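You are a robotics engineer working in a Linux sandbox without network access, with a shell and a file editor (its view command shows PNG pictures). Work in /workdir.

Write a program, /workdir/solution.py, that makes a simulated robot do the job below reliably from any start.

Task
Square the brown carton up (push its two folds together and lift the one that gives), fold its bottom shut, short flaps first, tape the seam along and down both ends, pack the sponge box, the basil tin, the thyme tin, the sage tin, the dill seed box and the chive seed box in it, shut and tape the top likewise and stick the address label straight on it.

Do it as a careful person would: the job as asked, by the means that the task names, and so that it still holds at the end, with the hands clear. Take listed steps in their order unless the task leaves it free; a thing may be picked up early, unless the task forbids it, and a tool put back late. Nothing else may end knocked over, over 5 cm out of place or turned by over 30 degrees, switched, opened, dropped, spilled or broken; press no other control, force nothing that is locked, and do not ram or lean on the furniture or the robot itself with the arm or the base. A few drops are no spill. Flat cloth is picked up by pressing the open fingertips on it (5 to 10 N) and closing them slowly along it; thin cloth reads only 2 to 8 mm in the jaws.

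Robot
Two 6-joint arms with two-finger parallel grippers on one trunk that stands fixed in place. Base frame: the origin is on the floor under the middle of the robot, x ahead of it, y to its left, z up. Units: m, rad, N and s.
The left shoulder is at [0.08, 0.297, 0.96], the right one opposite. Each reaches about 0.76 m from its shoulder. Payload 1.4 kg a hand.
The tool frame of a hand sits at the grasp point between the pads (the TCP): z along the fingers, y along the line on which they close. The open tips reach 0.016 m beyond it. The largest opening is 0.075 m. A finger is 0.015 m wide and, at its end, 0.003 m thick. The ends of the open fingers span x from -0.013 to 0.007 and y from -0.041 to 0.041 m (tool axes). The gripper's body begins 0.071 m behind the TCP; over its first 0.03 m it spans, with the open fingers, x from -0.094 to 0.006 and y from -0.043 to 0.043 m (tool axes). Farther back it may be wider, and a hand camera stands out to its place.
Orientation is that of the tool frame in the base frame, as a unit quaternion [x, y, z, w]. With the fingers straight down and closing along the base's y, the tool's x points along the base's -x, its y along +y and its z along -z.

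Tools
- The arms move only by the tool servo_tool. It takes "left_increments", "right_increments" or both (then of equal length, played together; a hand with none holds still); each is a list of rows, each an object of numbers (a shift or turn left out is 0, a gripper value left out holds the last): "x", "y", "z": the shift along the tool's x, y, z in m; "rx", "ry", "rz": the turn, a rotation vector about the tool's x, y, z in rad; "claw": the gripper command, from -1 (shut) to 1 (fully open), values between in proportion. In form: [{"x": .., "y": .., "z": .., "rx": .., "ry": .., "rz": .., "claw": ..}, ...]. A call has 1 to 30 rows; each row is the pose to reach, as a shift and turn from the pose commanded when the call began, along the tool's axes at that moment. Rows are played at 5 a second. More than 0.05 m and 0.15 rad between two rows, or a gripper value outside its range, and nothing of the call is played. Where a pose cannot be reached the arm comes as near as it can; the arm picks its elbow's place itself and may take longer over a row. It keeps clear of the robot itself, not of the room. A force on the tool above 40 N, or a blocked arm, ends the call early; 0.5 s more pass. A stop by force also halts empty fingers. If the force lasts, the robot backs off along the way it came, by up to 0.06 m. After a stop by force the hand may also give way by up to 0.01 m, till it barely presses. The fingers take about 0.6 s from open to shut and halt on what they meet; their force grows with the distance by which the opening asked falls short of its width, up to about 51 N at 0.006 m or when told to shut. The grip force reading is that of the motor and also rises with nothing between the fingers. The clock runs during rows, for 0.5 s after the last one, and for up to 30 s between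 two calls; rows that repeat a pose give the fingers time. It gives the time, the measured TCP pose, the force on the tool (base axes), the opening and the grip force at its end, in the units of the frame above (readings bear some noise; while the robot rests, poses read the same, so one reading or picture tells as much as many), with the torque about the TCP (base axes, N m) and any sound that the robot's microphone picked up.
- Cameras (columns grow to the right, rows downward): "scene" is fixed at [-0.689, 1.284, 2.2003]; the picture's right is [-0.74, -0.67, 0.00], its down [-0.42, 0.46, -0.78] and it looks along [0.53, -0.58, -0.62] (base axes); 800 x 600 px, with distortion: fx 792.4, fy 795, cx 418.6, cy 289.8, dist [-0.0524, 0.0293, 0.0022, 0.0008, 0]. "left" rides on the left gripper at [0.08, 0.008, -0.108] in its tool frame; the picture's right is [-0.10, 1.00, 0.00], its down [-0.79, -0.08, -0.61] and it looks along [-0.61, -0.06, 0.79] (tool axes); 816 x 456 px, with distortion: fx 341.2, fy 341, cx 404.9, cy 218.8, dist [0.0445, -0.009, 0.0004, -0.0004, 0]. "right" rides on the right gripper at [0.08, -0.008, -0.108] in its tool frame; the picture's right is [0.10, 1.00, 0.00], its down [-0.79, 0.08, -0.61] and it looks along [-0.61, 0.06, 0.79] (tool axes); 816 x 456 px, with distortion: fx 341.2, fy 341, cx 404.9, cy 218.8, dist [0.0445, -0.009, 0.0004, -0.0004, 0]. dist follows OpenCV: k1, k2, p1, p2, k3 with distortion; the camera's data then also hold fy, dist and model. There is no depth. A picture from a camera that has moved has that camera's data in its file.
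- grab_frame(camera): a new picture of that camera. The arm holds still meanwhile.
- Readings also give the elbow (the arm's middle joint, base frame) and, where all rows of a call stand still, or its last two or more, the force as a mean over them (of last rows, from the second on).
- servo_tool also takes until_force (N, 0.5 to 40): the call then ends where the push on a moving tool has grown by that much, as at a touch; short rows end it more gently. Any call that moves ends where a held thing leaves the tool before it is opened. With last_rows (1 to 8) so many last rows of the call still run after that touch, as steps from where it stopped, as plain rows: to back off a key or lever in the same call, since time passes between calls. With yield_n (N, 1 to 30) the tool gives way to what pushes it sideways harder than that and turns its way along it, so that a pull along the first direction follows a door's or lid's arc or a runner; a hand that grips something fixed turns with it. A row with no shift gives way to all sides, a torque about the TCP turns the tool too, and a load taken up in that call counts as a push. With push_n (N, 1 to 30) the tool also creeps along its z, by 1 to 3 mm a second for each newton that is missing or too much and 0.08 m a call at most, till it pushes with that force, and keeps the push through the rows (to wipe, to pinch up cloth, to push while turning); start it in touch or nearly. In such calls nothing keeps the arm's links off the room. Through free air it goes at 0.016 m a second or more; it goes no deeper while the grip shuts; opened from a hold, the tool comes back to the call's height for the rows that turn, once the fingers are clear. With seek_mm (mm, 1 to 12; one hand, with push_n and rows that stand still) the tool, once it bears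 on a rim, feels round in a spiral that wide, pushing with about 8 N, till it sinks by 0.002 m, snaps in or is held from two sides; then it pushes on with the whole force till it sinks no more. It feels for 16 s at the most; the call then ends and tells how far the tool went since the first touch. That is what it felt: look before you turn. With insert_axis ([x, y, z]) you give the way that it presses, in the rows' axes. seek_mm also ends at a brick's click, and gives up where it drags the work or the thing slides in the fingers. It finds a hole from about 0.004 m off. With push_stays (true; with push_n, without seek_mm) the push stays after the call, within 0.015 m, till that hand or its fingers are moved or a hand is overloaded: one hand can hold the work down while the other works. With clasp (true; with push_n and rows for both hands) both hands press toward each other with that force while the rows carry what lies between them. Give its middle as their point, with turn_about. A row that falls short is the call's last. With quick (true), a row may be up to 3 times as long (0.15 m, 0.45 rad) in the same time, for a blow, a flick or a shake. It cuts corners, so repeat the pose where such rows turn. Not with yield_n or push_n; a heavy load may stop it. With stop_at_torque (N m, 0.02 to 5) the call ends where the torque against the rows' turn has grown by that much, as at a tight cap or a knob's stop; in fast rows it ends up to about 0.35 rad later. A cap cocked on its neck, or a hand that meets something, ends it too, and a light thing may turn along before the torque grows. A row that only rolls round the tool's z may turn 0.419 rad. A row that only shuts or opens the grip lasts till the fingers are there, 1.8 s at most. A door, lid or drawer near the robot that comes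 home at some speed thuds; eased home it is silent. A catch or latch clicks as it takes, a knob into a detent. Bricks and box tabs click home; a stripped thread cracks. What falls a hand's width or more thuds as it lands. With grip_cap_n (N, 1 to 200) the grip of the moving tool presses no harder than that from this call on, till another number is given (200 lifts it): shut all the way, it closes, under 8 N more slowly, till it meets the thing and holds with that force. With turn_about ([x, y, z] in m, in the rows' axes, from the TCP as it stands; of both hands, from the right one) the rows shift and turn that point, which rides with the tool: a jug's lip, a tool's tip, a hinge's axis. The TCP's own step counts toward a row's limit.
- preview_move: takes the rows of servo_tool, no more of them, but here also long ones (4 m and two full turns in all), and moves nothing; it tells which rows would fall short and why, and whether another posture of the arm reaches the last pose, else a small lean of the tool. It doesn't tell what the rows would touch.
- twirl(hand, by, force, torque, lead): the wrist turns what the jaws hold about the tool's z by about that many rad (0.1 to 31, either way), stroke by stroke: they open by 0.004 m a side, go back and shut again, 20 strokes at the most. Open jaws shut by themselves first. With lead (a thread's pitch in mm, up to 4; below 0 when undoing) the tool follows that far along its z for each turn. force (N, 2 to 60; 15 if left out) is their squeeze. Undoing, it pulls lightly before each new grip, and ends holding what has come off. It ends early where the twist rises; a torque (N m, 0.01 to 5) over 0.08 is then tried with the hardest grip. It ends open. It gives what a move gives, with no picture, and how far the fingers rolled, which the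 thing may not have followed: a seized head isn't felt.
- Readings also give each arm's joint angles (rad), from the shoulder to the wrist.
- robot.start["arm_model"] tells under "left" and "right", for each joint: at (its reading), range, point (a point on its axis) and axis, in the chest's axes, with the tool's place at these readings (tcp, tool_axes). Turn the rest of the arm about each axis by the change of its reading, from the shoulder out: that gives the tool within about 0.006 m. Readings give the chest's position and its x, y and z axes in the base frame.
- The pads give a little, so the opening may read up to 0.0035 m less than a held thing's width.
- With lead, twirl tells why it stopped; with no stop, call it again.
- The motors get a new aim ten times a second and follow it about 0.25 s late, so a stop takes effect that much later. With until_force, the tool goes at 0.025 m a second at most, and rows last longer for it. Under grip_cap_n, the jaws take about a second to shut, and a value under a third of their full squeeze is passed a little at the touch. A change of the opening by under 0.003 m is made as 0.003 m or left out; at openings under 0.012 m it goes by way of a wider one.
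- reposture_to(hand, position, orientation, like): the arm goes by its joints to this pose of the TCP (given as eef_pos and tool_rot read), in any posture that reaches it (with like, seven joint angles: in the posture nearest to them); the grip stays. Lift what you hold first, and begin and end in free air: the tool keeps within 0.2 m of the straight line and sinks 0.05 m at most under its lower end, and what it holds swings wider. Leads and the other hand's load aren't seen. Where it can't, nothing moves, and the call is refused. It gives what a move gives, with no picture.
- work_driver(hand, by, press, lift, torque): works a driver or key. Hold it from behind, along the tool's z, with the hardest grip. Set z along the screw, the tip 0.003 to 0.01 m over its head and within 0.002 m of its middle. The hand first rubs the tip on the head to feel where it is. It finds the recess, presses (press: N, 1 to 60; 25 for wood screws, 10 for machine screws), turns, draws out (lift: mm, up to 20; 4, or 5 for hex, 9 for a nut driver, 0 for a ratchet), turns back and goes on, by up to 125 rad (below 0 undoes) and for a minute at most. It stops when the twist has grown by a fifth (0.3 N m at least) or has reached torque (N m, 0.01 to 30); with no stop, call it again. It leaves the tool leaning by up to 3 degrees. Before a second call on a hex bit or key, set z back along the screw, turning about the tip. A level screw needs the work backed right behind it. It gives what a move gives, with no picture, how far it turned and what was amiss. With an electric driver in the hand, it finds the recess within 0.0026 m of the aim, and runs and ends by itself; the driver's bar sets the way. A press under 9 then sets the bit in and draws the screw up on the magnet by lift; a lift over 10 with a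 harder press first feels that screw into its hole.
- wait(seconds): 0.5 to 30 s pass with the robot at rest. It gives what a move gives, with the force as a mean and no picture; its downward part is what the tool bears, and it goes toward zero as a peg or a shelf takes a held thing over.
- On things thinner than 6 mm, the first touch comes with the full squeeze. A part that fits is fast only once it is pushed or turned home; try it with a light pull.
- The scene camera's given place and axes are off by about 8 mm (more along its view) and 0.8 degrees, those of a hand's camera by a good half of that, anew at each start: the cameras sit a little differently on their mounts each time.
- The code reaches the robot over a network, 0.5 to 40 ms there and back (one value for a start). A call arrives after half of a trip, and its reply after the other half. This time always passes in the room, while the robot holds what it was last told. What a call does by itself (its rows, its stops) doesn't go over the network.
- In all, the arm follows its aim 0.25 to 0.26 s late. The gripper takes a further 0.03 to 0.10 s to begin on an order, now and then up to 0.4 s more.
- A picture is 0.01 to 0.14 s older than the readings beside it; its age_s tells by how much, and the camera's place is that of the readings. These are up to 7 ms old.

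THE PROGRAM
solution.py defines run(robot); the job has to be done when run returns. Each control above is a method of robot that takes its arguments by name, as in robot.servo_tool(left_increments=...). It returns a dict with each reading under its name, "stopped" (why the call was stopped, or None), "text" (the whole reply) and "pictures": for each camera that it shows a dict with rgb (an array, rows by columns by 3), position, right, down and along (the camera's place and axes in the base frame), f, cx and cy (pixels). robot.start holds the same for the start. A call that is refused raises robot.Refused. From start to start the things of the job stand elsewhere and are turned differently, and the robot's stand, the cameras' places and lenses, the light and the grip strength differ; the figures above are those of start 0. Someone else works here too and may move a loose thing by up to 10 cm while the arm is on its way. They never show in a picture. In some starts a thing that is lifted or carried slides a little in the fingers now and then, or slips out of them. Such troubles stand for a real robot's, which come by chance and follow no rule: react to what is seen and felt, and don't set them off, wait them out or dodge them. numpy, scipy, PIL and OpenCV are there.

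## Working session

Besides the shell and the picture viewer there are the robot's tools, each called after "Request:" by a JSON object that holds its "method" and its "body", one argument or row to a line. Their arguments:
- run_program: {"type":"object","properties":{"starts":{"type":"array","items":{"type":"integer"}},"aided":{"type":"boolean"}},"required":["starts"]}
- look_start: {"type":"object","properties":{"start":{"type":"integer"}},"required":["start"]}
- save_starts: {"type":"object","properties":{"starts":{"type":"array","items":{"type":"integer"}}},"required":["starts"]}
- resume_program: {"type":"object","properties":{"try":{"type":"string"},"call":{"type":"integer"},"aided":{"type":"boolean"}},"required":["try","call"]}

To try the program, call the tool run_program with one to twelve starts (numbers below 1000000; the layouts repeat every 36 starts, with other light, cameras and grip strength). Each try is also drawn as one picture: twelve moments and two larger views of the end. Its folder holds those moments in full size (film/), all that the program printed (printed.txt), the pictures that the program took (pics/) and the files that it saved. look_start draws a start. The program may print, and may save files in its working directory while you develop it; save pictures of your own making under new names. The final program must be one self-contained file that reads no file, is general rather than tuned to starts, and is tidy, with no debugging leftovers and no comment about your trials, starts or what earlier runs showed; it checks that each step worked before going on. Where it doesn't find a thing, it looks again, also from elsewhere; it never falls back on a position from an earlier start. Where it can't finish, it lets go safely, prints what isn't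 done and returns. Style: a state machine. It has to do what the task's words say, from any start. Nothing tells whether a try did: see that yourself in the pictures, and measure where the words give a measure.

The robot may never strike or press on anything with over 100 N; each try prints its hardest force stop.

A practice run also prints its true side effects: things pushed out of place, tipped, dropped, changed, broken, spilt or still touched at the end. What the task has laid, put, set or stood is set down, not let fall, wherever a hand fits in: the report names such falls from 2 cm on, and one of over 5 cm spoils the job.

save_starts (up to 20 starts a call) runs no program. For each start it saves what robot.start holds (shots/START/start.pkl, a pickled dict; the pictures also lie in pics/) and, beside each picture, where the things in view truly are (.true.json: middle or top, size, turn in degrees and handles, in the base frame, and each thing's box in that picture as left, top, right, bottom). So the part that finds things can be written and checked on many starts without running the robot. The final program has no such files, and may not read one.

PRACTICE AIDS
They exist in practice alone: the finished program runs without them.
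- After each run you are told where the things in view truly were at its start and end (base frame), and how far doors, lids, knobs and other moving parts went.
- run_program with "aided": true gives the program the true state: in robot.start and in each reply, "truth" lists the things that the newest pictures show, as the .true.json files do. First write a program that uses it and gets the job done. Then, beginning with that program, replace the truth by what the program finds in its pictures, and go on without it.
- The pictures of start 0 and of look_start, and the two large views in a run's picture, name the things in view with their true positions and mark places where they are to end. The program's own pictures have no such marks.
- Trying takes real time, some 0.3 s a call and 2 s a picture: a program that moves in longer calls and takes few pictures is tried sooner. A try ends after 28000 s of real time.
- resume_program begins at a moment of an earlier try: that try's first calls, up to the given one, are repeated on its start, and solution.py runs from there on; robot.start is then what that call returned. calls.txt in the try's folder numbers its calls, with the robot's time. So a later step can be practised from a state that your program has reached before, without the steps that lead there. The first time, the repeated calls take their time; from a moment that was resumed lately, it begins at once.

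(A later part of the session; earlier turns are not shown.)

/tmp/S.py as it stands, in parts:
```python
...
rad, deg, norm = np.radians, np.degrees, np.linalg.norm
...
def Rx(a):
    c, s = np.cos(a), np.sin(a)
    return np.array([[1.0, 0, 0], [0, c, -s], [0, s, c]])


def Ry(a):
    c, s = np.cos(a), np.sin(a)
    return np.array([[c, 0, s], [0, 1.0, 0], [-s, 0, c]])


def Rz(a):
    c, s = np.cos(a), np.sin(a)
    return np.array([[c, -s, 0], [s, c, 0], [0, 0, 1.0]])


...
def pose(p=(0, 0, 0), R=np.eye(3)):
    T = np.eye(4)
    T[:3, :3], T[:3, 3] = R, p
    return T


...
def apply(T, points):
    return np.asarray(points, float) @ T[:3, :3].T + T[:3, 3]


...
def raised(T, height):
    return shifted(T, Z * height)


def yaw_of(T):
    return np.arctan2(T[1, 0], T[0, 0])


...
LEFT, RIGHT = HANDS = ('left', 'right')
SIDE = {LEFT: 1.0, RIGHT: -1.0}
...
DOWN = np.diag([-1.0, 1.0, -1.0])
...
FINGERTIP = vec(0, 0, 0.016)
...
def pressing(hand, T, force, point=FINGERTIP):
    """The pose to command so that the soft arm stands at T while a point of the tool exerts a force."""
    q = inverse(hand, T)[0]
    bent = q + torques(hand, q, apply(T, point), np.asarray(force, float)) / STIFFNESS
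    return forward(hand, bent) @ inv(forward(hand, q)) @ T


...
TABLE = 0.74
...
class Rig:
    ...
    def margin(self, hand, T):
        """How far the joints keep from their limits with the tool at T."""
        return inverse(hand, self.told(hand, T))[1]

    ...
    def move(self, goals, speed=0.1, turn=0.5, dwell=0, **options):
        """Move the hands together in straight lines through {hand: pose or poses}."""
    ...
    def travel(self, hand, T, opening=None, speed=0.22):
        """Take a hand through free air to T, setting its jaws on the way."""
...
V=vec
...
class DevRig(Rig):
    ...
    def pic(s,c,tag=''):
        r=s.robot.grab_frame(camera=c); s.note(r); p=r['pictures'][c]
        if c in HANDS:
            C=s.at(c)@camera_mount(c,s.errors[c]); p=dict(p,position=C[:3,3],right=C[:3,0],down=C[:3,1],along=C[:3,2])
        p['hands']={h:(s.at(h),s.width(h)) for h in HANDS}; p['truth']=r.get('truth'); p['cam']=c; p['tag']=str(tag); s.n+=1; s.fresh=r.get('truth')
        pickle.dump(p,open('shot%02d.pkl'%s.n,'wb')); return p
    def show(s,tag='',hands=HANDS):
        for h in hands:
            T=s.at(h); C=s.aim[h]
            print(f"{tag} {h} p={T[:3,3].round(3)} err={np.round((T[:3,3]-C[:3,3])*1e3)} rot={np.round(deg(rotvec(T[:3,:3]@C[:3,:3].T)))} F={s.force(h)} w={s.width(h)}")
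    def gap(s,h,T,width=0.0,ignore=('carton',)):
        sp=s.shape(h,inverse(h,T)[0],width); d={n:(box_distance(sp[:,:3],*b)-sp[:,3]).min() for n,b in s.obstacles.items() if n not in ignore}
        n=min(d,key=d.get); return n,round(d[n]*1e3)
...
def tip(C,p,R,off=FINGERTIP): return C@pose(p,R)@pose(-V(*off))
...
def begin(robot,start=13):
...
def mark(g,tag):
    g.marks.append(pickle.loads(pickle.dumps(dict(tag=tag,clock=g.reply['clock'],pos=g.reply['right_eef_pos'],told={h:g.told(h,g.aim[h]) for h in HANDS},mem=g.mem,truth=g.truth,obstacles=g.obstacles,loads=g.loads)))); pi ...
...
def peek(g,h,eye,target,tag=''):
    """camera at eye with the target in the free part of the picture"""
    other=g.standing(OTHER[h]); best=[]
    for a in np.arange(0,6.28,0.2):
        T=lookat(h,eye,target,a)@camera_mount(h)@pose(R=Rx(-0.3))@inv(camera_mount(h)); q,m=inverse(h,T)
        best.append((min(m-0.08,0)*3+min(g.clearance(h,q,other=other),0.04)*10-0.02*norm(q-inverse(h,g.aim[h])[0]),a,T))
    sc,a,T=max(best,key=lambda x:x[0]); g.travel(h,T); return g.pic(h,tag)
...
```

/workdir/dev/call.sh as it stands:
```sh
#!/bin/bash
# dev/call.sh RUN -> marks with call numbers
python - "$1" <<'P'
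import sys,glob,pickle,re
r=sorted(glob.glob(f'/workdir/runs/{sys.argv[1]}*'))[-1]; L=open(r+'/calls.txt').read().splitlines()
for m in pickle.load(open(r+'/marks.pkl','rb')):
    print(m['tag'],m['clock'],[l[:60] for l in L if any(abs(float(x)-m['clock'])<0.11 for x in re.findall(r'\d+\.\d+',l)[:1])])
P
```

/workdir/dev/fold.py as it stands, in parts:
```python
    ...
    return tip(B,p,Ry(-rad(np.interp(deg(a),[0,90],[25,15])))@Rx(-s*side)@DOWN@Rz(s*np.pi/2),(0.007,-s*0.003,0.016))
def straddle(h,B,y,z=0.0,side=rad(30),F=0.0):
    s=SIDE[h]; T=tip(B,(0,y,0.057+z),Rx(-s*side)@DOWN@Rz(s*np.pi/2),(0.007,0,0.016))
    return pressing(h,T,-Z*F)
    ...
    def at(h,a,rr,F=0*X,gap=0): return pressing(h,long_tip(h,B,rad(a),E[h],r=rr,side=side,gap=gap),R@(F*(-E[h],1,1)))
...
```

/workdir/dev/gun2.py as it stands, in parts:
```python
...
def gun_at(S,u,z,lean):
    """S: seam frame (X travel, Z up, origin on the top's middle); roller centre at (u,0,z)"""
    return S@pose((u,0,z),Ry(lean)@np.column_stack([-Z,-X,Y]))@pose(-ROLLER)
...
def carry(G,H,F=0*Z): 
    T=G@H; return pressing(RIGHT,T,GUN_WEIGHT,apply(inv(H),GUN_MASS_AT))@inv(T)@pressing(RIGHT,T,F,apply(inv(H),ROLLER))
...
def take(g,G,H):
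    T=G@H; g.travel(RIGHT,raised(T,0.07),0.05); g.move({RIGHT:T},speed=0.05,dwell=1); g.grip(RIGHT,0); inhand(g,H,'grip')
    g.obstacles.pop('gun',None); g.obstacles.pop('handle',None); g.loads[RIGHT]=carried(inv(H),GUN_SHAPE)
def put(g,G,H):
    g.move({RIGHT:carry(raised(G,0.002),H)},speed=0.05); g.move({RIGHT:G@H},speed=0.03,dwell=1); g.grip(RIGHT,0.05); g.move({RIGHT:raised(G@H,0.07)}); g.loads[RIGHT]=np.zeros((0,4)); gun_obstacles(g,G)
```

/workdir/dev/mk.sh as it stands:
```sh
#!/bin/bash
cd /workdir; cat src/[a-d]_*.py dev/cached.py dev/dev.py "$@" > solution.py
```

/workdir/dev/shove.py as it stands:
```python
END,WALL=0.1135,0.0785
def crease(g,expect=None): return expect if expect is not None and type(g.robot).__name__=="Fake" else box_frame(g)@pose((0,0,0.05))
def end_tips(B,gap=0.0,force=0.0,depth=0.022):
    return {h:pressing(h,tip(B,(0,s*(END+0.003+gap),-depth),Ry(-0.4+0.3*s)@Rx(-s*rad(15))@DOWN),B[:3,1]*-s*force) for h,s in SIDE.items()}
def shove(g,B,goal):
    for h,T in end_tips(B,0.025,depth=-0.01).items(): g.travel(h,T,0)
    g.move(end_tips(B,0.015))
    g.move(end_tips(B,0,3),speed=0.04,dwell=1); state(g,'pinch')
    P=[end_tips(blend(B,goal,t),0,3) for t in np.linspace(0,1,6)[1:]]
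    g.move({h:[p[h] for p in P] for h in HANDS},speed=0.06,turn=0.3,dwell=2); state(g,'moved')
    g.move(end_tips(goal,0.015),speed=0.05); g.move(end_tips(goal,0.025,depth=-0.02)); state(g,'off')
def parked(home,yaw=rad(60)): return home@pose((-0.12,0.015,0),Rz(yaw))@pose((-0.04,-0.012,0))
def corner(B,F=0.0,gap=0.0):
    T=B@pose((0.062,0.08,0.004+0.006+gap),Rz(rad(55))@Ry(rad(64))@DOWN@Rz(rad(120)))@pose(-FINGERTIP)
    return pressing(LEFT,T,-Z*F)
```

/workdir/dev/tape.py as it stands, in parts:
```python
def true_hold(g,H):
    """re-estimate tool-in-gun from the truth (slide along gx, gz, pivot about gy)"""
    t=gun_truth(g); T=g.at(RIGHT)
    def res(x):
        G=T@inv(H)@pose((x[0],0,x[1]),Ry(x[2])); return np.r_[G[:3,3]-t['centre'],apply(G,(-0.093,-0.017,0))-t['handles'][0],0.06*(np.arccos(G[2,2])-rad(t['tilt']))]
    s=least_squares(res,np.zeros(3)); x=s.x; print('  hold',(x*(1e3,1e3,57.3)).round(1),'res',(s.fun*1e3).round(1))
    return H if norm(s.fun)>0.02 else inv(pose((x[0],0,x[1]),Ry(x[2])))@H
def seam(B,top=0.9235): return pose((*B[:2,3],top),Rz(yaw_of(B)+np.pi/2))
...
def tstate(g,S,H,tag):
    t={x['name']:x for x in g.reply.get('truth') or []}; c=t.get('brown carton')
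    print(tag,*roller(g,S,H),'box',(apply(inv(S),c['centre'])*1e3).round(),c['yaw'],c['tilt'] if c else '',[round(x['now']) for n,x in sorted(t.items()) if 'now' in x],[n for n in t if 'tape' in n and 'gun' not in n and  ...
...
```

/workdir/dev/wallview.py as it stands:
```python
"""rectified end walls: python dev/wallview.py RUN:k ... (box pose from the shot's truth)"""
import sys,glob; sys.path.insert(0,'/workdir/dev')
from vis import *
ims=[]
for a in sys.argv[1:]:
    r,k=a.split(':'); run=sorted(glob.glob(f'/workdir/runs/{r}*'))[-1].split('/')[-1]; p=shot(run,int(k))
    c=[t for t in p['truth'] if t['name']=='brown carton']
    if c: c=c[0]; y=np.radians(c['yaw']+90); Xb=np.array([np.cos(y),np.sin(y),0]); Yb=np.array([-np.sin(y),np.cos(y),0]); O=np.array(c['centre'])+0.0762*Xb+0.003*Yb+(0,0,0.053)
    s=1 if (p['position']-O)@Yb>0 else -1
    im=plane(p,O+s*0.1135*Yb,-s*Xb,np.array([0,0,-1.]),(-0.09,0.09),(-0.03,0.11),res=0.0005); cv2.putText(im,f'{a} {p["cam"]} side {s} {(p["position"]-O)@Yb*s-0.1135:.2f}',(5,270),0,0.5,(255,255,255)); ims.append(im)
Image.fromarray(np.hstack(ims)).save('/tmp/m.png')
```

```bash
cd /workdir
cat > dev/turn.py <<'E'
def axle(C,p,pitch,gap=0.0,F=0.0):
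    """C: frame on the table; p: (x,z) of the axle"""
    return {h:pressing(h,tip(C,(p[0]-0.004*s,s*(0.1155+gap),p[1]),Ry(pitch)@Rx(-s*rad(38))@DOWN),C[:3,1]*-s*F+Z*0.07*F) for h,s in SIDE.items()}
def quarter(g,C,start,high,end,x1,p0=rad(-55),p1=rad(10),F=8):
    P=[axle(C,start,p0,0.02),axle(C,(x1,end),p1,0.02)]
    print([[(g.gap(h,p[h]),round(g.margin(h,p[h]),2)) for h in HANDS] for p in P])
    for h,T in P[0].items(): g.travel(h,T,0)
    def rep(tag):
        c=g.truth['brown carton']; print(tag,c['centre'],c['yaw'],c['tilt'],c['foot_top_z'],[(apply(g.at(h),FINGERTIP)*1e3).round() for h in HANDS])
    g.move(axle(C,start,p0,0,F),speed=0.05,dwell=1); rep('clasp')
    for t in (0.35,0.7,1):
        g.move(axle(C,(start[0]+(x1-start[0])*t*0.7,start[1]+(high-start[1])*t),p0+(p1-p0)*t,0,F),speed=0.04,turn=0.3); rep(t)
    g.pic('scene')
    g.move(axle(C,(x1,end+0.015),p1,0,F),speed=0.04); rep('low'); g.move(axle(C,(x1,end-0.002),p1,0,F),speed=0.03,dwell=1); rep('down')
    g.move(P[1],speed=0.05); rep('off')
def strad(B,y,z=0.0,F=0.0,side=0.0): return pressing(LEFT,tip(B,(0,y,0.004+z),Rx(-rad(15))@DOWN@Rz(np.pi/2),(0.007,0,0.016)),-Z*F-B[:3,1]*side)
def tape(g,B,H,deep=0.066):
    S=B@pose((0,0,0.003),Rz(np.pi/2))
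    def gun(u,z,lean=0,F=(0,0,0)): return carry(gun_at(S,u,z,rad(lean)),H,S[:3,:3]@F)
    g.travel(LEFT,strad(B,0.05,0.06),0.055); g.move({LEFT:strad(B,0.05,0.01)},speed=0.05); g.move({LEFT:strad(B,0.05,F=20)},speed=0.05,dwell=2); tstate(g,S,H,'straddle')
    g.move({RIGHT:[gun(-0.14,-0.06),gun(-0.125,-0.06,0,(6.5,0,0))],LEFT:[strad(B,0.05,F=20),strad(B,0.05,F=20,side=4)]},speed=0.04,dwell=2); tstate(g,S,H,'wall')
    g.move({RIGHT:gun(-0.125,-0.008,0,(6.5,0,0))},speed=0.03,dwell=1); tstate(g,S,H,'edge')
    g.move({RIGHT:[gun(-0.128,-0.004),gun(-0.128,0.012),gun(-0.108,0.018),gun(-0.102,0.0115,0,(0,0,-7))],LEFT:strad(B,0.05,F=20)},speed=0.04,dwell=1); tstate(g,S,H,'top')
    g.move({RIGHT:gun(-0.05,0.0115,0,(0,0,-7))},speed=0.03,dwell=1); tstate(g,S,H,'top2')
    g.move({LEFT:strad(B,0.05,0.06)},speed=0.06); tstate(g,S,H,'off'); g.obstacles.pop('flaps')
    g.travel(LEFT,corner(B,gap=0.025),0); g.move({LEFT:[corner(B,2),corner(B,24)]},speed=0.06,dwell=2); g.show('hold',[LEFT]); tstate(g,S,H,'held')
    mark(g,'corner')
    g.move({RIGHT:[gun(0.03,0.0115,26,(0,0,-7)),gun(0.105,0.0115,52,(0,0,-7))]},speed=0.05,turn=0.3,dwell=1); tstate(g,S,H,'end')
    g.move({RIGHT:[gun(0.11,0.014,52),gun(0.129,0.012,52),gun(0.13,-0.008,52),gun(0.125,-0.012,52,(-5.5,0,0))]},speed=0.04,dwell=1); tstate(g,S,H,'wall2')
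    g.move({RIGHT:gun(0.125,-deep,52,(-5.5,0,0))},speed=0.03,dwell=1); tstate(g,S,H,'down'); mark(g,'down')
    for l in (40,33):
        g.move({RIGHT:gun(0.125,-deep,l,(-5.5,0,0))},speed=0.04,turn=0.25,dwell=2); tstate(g,S,H,l)
    g.move({RIGHT:[gun(0.135,-deep,36),gun(0.17,-0.04,36)]},speed=0.05,dwell=1); tstate(g,S,H,'away'); g.pic('scene'); mark(g,'cut')
    g.move({LEFT:[corner(B,2),corner(B,gap=0.04)]},speed=0.08)
E
cat > dev/e22.py <<'E'
def run(robot):
    g=begin(robot); B=crease(g); home=pose((0.407,-0.313,0.778))
    g.obstacles['carton']=(raised(B,-0.09),V(0.08,0.115,0.09)); g.obstacles['flaps']=(raised(B,0.025),V(0.06,0.113,0.027))
    P=parked(home)
    take(g,P,REV); g.move({RIGHT:carry(raised(P,0.06),REV)},speed=0.08)
    g.travel(RIGHT,carry(gun_at(seam(B,0.919),-0.16,-0.05,0),REV),speed=0.15)
    H=g.mem['H']=true_hold(g,REV); tape(g,B,H)
    g.travel(LEFT,pose((0.33,0.42,0.98),DOWN))
    g.travel(RIGHT,carry(raised(P,0.05),H),speed=0.17); put(g,P,H); B=crease(g)
    goal=pose((0.44,-0.01,B[2,3])); shove(g,B,goal); B=crease(g,goal); print(B[:3,3],deg(yaw_of(B)))
    g.obstacles['carton']=(raised(B,-0.09),V(0.08,0.115,0.09))
    for h,s in SIDE.items(): peek(g,h,apply(B,(-0.08,s*0.26,0.08)),apply(B,(0,s*0.11,-0.06)))
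    mark(g,'back')
    C=pose((*B[:2,3],TABLE),B[:3,:3]); quarter(g,C,(-0.055,0.125),0.195,0.1335,0.0); mark(g,'lying')
    g.obstacles['carton']=(C@pose((-0.035,0,0.0785)),V(0.09,0.115,0.08))
    quarter(g,C,(-0.04,0.0785),0.138,0.097,0.0); mark(g,'upright'); g.pic('scene')
E
dev/mk.sh dev/flip1.py dev/fold.py dev/gun2.py dev/tape.py dev/shove.py dev/turn.py dev/e22.py; python dev/fake.py 058_start13 parked 2>&1 | grep -i "limit\|error\|MARK\|FAKE\|Trouble\|skip\|^\[\[" | cut -c1-250
```

```text
MARK corner 236.5
MARK down 250.5
MARK cut 257.0
MARK back 306.20000000000005
[[(('stand', 75), np.float64(0.33)), (('gun', 22), np.float64(0.28))], [(('poster', 30), np.float64(0.36)), (('stand', 73), np.float64(0.44))]]
MARK lying 325.7
[[(('table', 40), np.float64(0.34)), (('gun', -26), np.float64(0.28))], [(('poster', 18), np.float64(0.48)), (('stand', 70), np.float64(0.56))]]
MARK upright 345.79999999999995
```

```bash
cd /workdir; sed -i 's/0.138,0.097,0.0); mark/0.138,0.097,0.0,p0=rad(-20),p1=rad(15)); mark/' dev/e22.py
dev/mk.sh dev/flip1.py dev/fold.py dev/gun2.py dev/tape.py dev/shove.py dev/turn.py dev/e22.py; python dev/fake.py 058_start13 parked 2>&1 | grep -i "limit\|error\|FAKE\|Trouble\|skip\|^\[\[" | cut -c1-250
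```

```text
[[(('stand', 75), np.float64(0.33)), (('gun', 22), np.float64(0.28))], [(('poster', 30), np.float64(0.36)), (('stand', 73), np.float64(0.44))]]
[[(('table', 74), np.float64(0.88)), (('gun', 40), np.float64(0.83))], [(('poster', 4), np.float64(0.34)), (('stand', 64), np.float64(0.43))]]
```

```bash
cd /workdir; sed -i 's/0.138,0.097,0.0,p0=rad(-20),p1=rad(15)); mark/0.138,0.097,-0.02,p0=rad(-30),p1=rad(10)); mark/' dev/e22.py
dev/mk.sh dev/flip1.py dev/fold.py dev/gun2.py dev/tape.py dev/shove.py dev/turn.py dev/e22.py; python dev/fake.py 058_start13 parked 2>&1 | grep -i "limit\|error\|FAKE\|Trouble\|skip\|^\[\[" | cut -c1-250
```

```text
[[(('stand', 75), np.float64(0.33)), (('gun', 22), np.float64(0.28))], [(('poster', 30), np.float64(0.36)), (('stand', 73), np.float64(0.44))]]
[[(('table', 73), np.float64(0.71)), (('gun', 32), np.float64(0.66))], [(('poster', 36), np.float64(0.55)), (('gun', 65), np.float64(0.62))]]
```

Request:
{"method": "resume_program", "body": {
  "try": "058_start13",
  "call": 81,
  "aided": true
}}

```text
start 13: the program ran to its end; ended at 354 s after 67 calls; force stops 0; side effects: none; picture: runs/065_start13/film.png
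truly, at the start (base frame, m): brown carton middle [0.397, 0.074, 0.742], turned -80.0 degrees; sponge box middle [0.458, 0.271, 0.77], turned 175.0 degrees; brown carton inside top [0.353, 0.067, 0.818], turned -80.0 degrees; basil tin middle [0.385, 0.453, 0.765], turned 164.0 degrees; thyme tin middle [0.373, 0.366, 0.765], turned 172.0 degrees; sage tin middle [0.361, 0.279, 0.765], turned -180.0 degrees; dill seed box middle [0.482, 0.442, 0.761], turned 169.0 degrees; chive seed box middle [0.471, 0.36, 0.761], turned 172.0 degrees; address label middle [0.402, -0.449, 0.824], turned -90.0 degrees; brown carton front bottom flap middle [0.309, 0.059, 0.742], turned to 0.0 degrees (shut 90.0, open 0.0); brown carton left bottom flap middle [0.307, 0.094, 0.748], turned to 0.0 degrees (shut 90.0, open 0.0); brown carton back bottom flap middle [0.334, -0.089, 0.751], turned to 0.0 degrees (shut 90.0, open 0.0); goods board middle [0.423, 0.359, 0.744], turned 172.0 degrees; brown carton left wall middle [0.391, 0.109, 0.748], turned to 2.0 degrees (shut 90.0, open 0.0); brown carton back wall middle [0.422, -0.074, 0.751], turned to 178.0 degrees (shut 90.0, open 0.0); brown carton left top flap middle [0.474, 0.123, 0.748], turned to 0.0 degrees (shut 90.0, open 0.0)
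truly, at the end (base frame, m): brown carton middle [0.495, 0.002, 0.792], turned -89.0 degrees; sponge box middle [0.458, 0.272, 0.77], turned 175.0 degrees; brown carton inside top [0.418, 0.001, 0.748], turned -89.0 degrees; basil tin middle [0.385, 0.453, 0.765], turned 164.0 degrees; thyme tin middle [0.373, 0.366, 0.765], turned 172.0 degrees; sage tin middle [0.362, 0.279, 0.765], turned -180.0 degrees; chive seed box middle [0.471, 0.361, 0.761], turned 172.0 degrees; address label middle [0.402, -0.449, 0.824], turned -90.0 degrees; brown carton left top flap middle [0.416, 0.109, 0.877], turned to 0.6 degrees (shut 90.0, open 0.0); brown carton right top flap middle [0.421, -0.113, 0.877], turned to 1.4 degrees (shut 90.0, open 0.0); brown carton left wall middle [0.416, 0.109, 0.792], turned to 87.4 degrees (shut 90.0, open 0.0); brown carton right wall middle [0.42, -0.114, 0.792], turned to 87.4 degrees (shut 90.0, open 0.0); brown carton left bottom flap middle [0.418, 0.071, 0.746], turned to 89.9 degrees (shut 90.0, open 0.0); brown carton right bottom flap middle [0.418, -0.076, 0.746], turned to 89.9 degrees (shut 90.0, open 0.0); brown carton front top flap middle [0.496, 0.002, 0.881], turned to -1.1 degrees (shut 90.0, open 0.0); brown carton back top flap middle [0.342, -0.007, 0.881], turned to 1.2 degrees (shut 90.0, open 0.0)
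truly, parts that move: brown carton front bottom flap turns from 90 (shut) to 0 (open) degrees: 0 at the start, 0 to 90.3 on the way, 90.2 at the end; brown carton left bottom flap turns from 90 (shut) to 0 (open) degrees: 0 at the start, 0 to 90.1 on the way, 89.9 at the end; brown carton back bottom flap turns from 90 (shut) to 0 (open) degrees: 0 at the start, 0 to 90.3 on the way, 90.2 at the end; brown carton left wall turns from 90 (shut) to 0 (open) degrees: 2 at the start, 2 to 87.5 on the way, 87.4 at the end; brown carton back wall turns from 90 (shut) to 0 (open) degrees: 178 at the start, 92.6 to 178 on the way, 92.6 at the end; brown carton left top flap turns from 90 (shut) to 0 (open) degrees: 0 at the start, 0 to 0.6 on the way, 0.6 at the end; brown carton right bottom flap turns from 90 (shut) to 0 (open) degrees: 91 at the start, 89.9 to 91 on the way, 89.9 at the end; brown carton right wall turns from 90 (shut) to 0 (open) degrees: 87.4 at the start, 87.4 to 87.4 on the way, 87.4 at the end
 -4.4] box [ -6.  74. -53.] -39.0 90 [90, 93, 90, 90, 0, 87] []
33 [119.4  -4.8 -56.9] 34.1 [ 7.4 -1.  -3. ] box [ -7.  73. -53.] -39.0 90 [90, 93, 90, 90, 0, 87] []
away [172.5   0.2 -42.1] 35.7 [-1.7  2.1 -7.2] box [ -7.  73. -52.] -39.0 90 [90, 93, 90, 90, 0, 87] []
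MARK cut 262.0
pinch backB=90 frontB=90 leftB=90 leftW=87 rightB=91 rightT=-0 rightW=87 ([0.433, -0.033, 0.866], -31.0, 90)
moved backB=90 frontB=90 leftB=90 leftW=87 rightB=91 rightT=-0 rightW=87 ([0.37, -0.008, 0.867], -88.0, 90)
off backB=90 frontB=90 leftB=90 leftW=87 rightB=91 rightT=-0 rightW=87 ([0.369, -0.008, 0.866], -88.0, 90)
[ 0.445  -0.0023  0.916 ] 2.0
MARK back 315.8
[[(('stand', 72), np.float64(0.31)), (('gun', 20), np.float64(0.34))], [(('poster', 30), np.float64(0.4)), (('stand', 68), np.float64(0.38))]]
clasp [0.376, -0.005, 0.866] -88.0 90 [0.816, 0.917] [array([382., 106., 873.]), array([ 401., -117.,  870.])]
0.35 [0.388, -0.005, 0.892] -87.0 100 [0.842, 0.942] [array([395., 107., 895.]), array([ 415., -116.,  892.])]
0.7 [0.401, -0.004, 0.921] -87.0 115 [0.874, 0.967] [array([410., 108., 918.]), array([ 427., -115.,  916.])]
1 [0.412, -0.003, 0.95] -87.0 142 [0.916, 0.983] [array([419., 108., 939.]), array([ 437., -115.,  937.])]
low [0.439, -0.002, 0.93] -86.0 150 [0.903, 0.957] [array([438., 108., 897.]), array([ 454., -115.,  894.])]
down [0.455, -0.002, 0.913] -87.0 178 [0.907, 0.919] [array([438., 108., 879.]), array([ 453., -114.,  875.])]
off [0.458, 0.0, 0.895] -84.0 180 [0.894, 0.897] [array([437., 131., 873.]), array([ 453., -137.,  873.])]
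MARK lying 335.7
[[(('table', 73), np.float64(0.68)), (('gun', 32), np.float64(0.72))], [(('poster', 37), np.float64(0.58)), (('gun', 70), np.float64(0.56))]]
clasp [0.46, 0.003, 0.895] -85.0 180 [0.893, 0.897] [array([397., 106., 824.]), array([ 411., -115.,  823.])]
0.35 [0.479, 0.005, 0.902] -85.0 168 [0.89, 0.914] [array([404., 108., 843.]), array([ 418., -115.,  843.])]
0.7 [0.496, 0.006, 0.903] -85.0 154 [0.878, 0.929] [array([408., 108., 864.]), array([ 424., -115.,  862.])]
1 [0.496, 0.005, 0.836] -87.0 97 [0.78, 0.892] [array([412., 108., 881.]), array([ 428., -114.,  879.])]
low [0.499, 0.004, 0.809] -88.0 95 [0.754, 0.864] [array([418., 108., 856.]), array([ 432., -114.,  856.])]
down [0.495, 0.003, 0.792] -89.0 90 [0.742, 0.843] [array([419., 109., 839.]), array([ 432., -112.,  842.])]
off [0.495, 0.002, 0.792] -89.0 90 [0.742, 0.843] [array([416., 132., 837.]), array([ 433., -136.,  837.])]
MARK upright 354.4
```

```bash
cd /workdir; head -24 runs/065_start13/printed.txt | cut -c1-110; python dev/wallview.py 065:2 065:3; dev/call.sh 065
```

```text
 resumed 058 parked
grip centre [ 1.1 -0.3 -0.9] handle [-91.9 -17.5  -0.3] tilt 0 0.4 0.0219
  hold [-5.3 -0.9  1. ] res [-1.6  1.1  0.4 -1.5  1.5 -0.3  0.3]
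straddle [-155.2   -0.3  -46. ] -1.2 [ 0.9  0.6 -2.9] box [ -4.  76. -53.] -40.0 90 [90, 93, 90, 90, 0, 87, 91
wall [-121.5    4.   -64.8] -0.4 [-10.8  -1.3  -4.3] box [ -3.  76. -53.] -40.0 90 [90, 93, 90, 90, 0, 87, 91]
edge [-122.2    6.9  -17.6] -0.6 [-7.7 -0.7 -7.7] box [ -3.  76. -53.] -40.0 90 [90, 93, 90, 90, 0, 87, 91] []
top [-103.6    1.2   10.3] -0.2 [3.  2.2 1.6] box [ -3.  76. -53.] -40.0 90 [90, 93, 90, 90, 0, 87, 91] []
top2 [-54.2  -0.2  10.7] 0.6 [-3.1 -1.6  6.5] box [ -3.  76. -53.] -40.0 90 [90, 93, 90, 90, 0, 87, 91] []
off [-54.   -0.2  10.8] 0.6 [-2.4 -1.7  5.5] box [ -3.  76. -53.] -40.0 90 [90, 93, 90, 90, 87, 91, 87] []
hold left p=[0.409 0.084 0.919] err=[ 11. -27.  45.] rot=[-12.  -4.  -4.] F=[ 0.5 -0.6 20. ] w=0.0
held [-53.3   0.2  10.6] 0.4 [-1.4 -0.9  5.2] box [ -3.  76. -53.] -40.0 90 [90, 1, 93, 90, 90, 0, 87] []
MARK corner 241.0
end [98.3  5.8  8.8] 53.2 [-2.8  2.1  2.5] box [ -3.  76. -53.] -40.0 90 [90, 1, 93, 90, 90, 0, 87] []
wall2 [119.3   5.3 -11. ] 52.5 [ 6.8 -0.5  0.7] box [ -4.  76. -53.] -40.0 90 [90, 1, 93, 90, 90, 0, 87] []
down [118.3   3.7 -64.1] 52.5 [ 3.8  0.9 -0.7] box [ -6.  74. -53.] -39.0 90 [90, 93, 90, 90, 0, 87] []
MARK down 255.6
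40 [117.    1.5 -65.6] 41.1 [ 6.7 -2.5 -4.4] box [ -6.  74. -53.] -39.0 90 [90, 93, 90, 90, 0, 87] []
33 [119.4  -4.8 -56.9] 34.1 [ 7.4 -1.  -3. ] box [ -7.  73. -53.] -39.0 90 [90, 93, 90, 90, 0, 87] []
away [172.5   0.2 -42.1] 35.7 [-1.7  2.1 -7.2] box [ -7.  73. -52.] -39.0 90 [90, 93, 90, 90, 0, 87] []
MARK cut 262.0
pinch backB=90 frontB=90 leftB=90 leftW=87 rightB=91 rightT=-0 rightW=87 ([0.433, -0.033, 0.866], -31.0, 90)
moved backB=90 frontB=90 leftB=90 leftW=87 rightB=91 rightT=-0 rightW=87 ([0.37, -0.008, 0.867], -88.0, 90)
off backB=90 frontB=90 leftB=90 leftW=87 rightB=91 rightT=-0 rightW=87 ([0.369, -0.008, 0.866], -88.0, 90)
[ 0.445  -0.0023  0.916 ] 2.0
corner 241.0 ['98 241.0 s servo_tool']
down 255.6 ['102 255.6 s servo_tool']
cut 262.0 ['105 262.0 s servo_tool', '106 262.1 s grab_frame']
back 315.8 ['126 315.8 s servo_tool', '127 315.8 s grab_frame']
lying 335.7 ['137 335.7 s servo_tool']
upright 354.4 ['147 354.4 s servo_tool', '148 354.4 s grab_frame']
```

View /tmp/m.png

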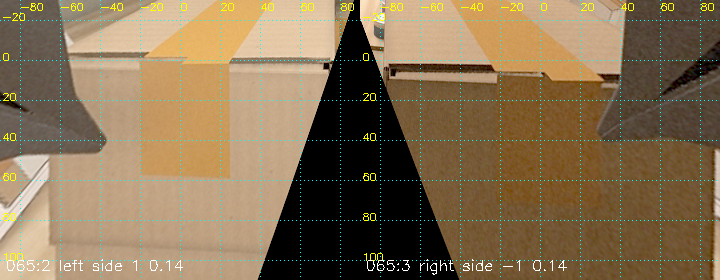

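```bash
cd /workdir; ls runs/065_start13/film; sed -n 105,120p runs/065_start13/calls.txt; cat dev/fm.py; python dev/sm.py 065 1 4 5 6 -c 4 -s 0.85 -crop 220 130 600 450
```

```text
00_186s.png
01_186s.png
02_210s.png
03_221s.png
04_238s.png
05_262s.png
06_281s.png
07_316s.png
08_331s.png
09_349s.png
10_354s.png
11_354s.png
105 262.0 s servo_tool
106 262.1 s grab_frame
107 264.1 s servo_tool
108 267.2 s servo_tool
109 274.6 s servo_tool
110 281.2 s servo_tool
111 284.1 s servo_tool
112 285.7 s servo_tool
113 286.8 s servo_tool
114 288.4 s servo_tool
115 289.7 s servo_tool
116 292.5 s servo_tool
117 299.1 s servo_tool
118 299.9 s servo_tool
119 300.8 s servo_tool
120 302.6 s servo_tool
import sys,glob
from PIL import Image,ImageDraw
run=sorted(glob.glob(f'/workdir/runs/{sys.argv[1]}*'))[-1]; crop=tuple(map(int,sys.argv[2].split(','))); ks=list(map(int,sys.argv[3:])) or range(12)
fs=sorted(glob.glob(run+'/film/*.png')); w=400; ims=[]
for k in ks:
    im=Image.open(fs[k]).convert('RGB').crop(crop); im=im.resize((w,int(im.height*w/im.width)),Image.BICUBIC); ImageDraw.Draw(im).text((3,3),fs[k].split('/')[-1],fill=(255,255,0)); ims.append(im)
c=min(4,len(ims)) if len(ims)!=6 else 3; h=ims[0].height; W=Image.new('RGB',(w*c,h*((len(ims)+c-1)//c)))
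for i,im in enumerate(ims): W.paste(im,((i%c)*w,(i//c)*h))
W.save('/tmp/m.png')
```

View /tmp/m.png

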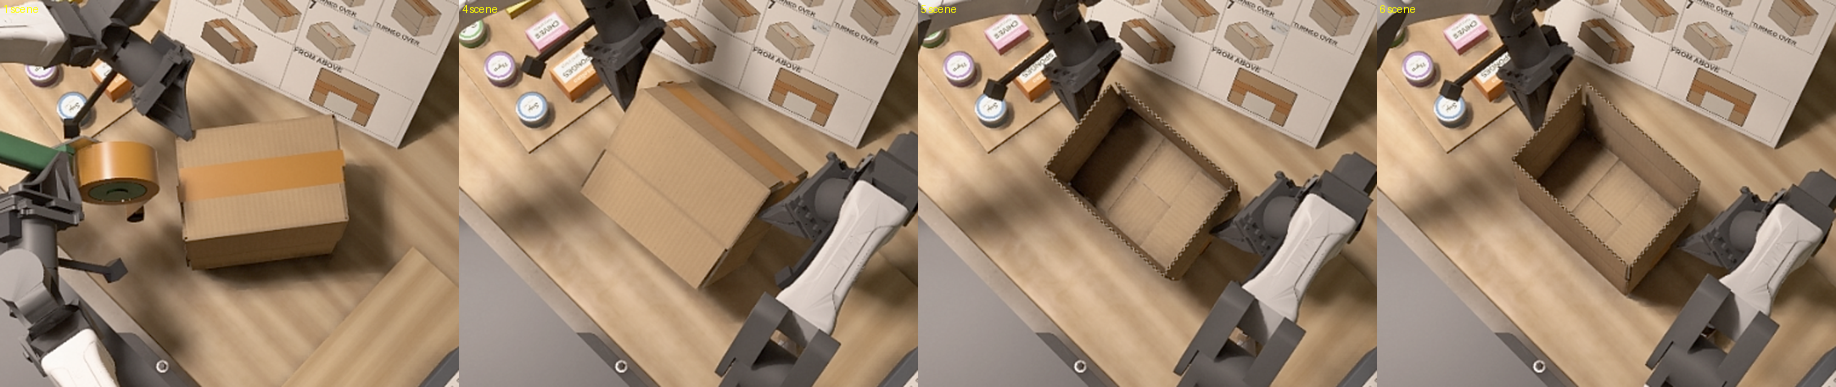

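```bash
cd /workdir; ls; ls dev src; wc -l src/*.py dev/*.py
```

```text
dev
pics
runs
shots
solution.py
src
start0
dev:
ba.py
ba2.py
ba3.py
base0.py
cached.py
cal.py
cal12.pkl
cal13.pkl
call.sh
dev.py
e1.py
e10.py
e11.py
e12.py
e13.py
e14.py
e15.py
e16.py
e17.py
e18.py
e19.py
e2.py
e20.py
e21.py
e22.py
e3.py
e4.py
e5.py
e6.py
e7.py
e8.py
e9.py
fake.py
flip.py
flip1.py
flip2.py
fm.py
fold.py
gun.py
gun2.py
lay.py
lib.py
mk.sh
mont.py
poster.pkl
poster.py
poster2.py
posters.pkl
pr.py
rr.sh
shove.py
sm.py
sq.py
tape.py
tools.py
turn.py
up.py
vis.py
wallview.py
world.py
z.py

src:
a_geometry.py
b_arms.py
c_rig.py
d_sight.py
   122 src/a_geometry.py
   135 src/b_arms.py
   172 src/c_rig.py
   143 src/d_sight.py
    47 dev/ba.py
    34 dev/ba2.py
    32 dev/ba3.py
    35 dev/base0.py
    12 dev/cached.py
    80 dev/cal.py
    67 dev/dev.py
    19 dev/e1.py
    15 dev/e10.py
    11 dev/e11.py
    21 dev/e12.py
     9 dev/e13.py
     9 dev/e14.py
    15 dev/e15.py
     8 dev/e16.py
    33 dev/e17.py
    23 dev/e18.py
    10 dev/e19.py
    20 dev/e2.py
    10 dev/e20.py
    12 dev/e21.py
    16 dev/e22.py
    11 dev/e3.py
    20 dev/e4.py
    13 dev/e5.py
    19 dev/e6.py
    19 dev/e7.py
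    14 dev/e8.py
     9 dev/e9.py
    31 dev/fake.py
    47 dev/flip.py
    26 dev/flip1.py
    17 dev/flip2.py
     9 dev/fm.py
    30 dev/fold.py
    35 dev/gun.py
    39 dev/gun2.py
     9 dev/lay.py
   147 dev/lib.py
    16 dev/mont.py
    17 dev/poster.py
    27 dev/poster2.py
    44 dev/pr.py
    15 dev/shove.py
    21 dev/sm.py
    20 dev/sq.py
    33 dev/tape.py
    24 dev/tools.py
    34 dev/turn.py
    11 dev/up.py
    38 dev/vis.py
    11 dev/wallview.py
    15 dev/world.py
    11 dev/z.py
  1942 total
```

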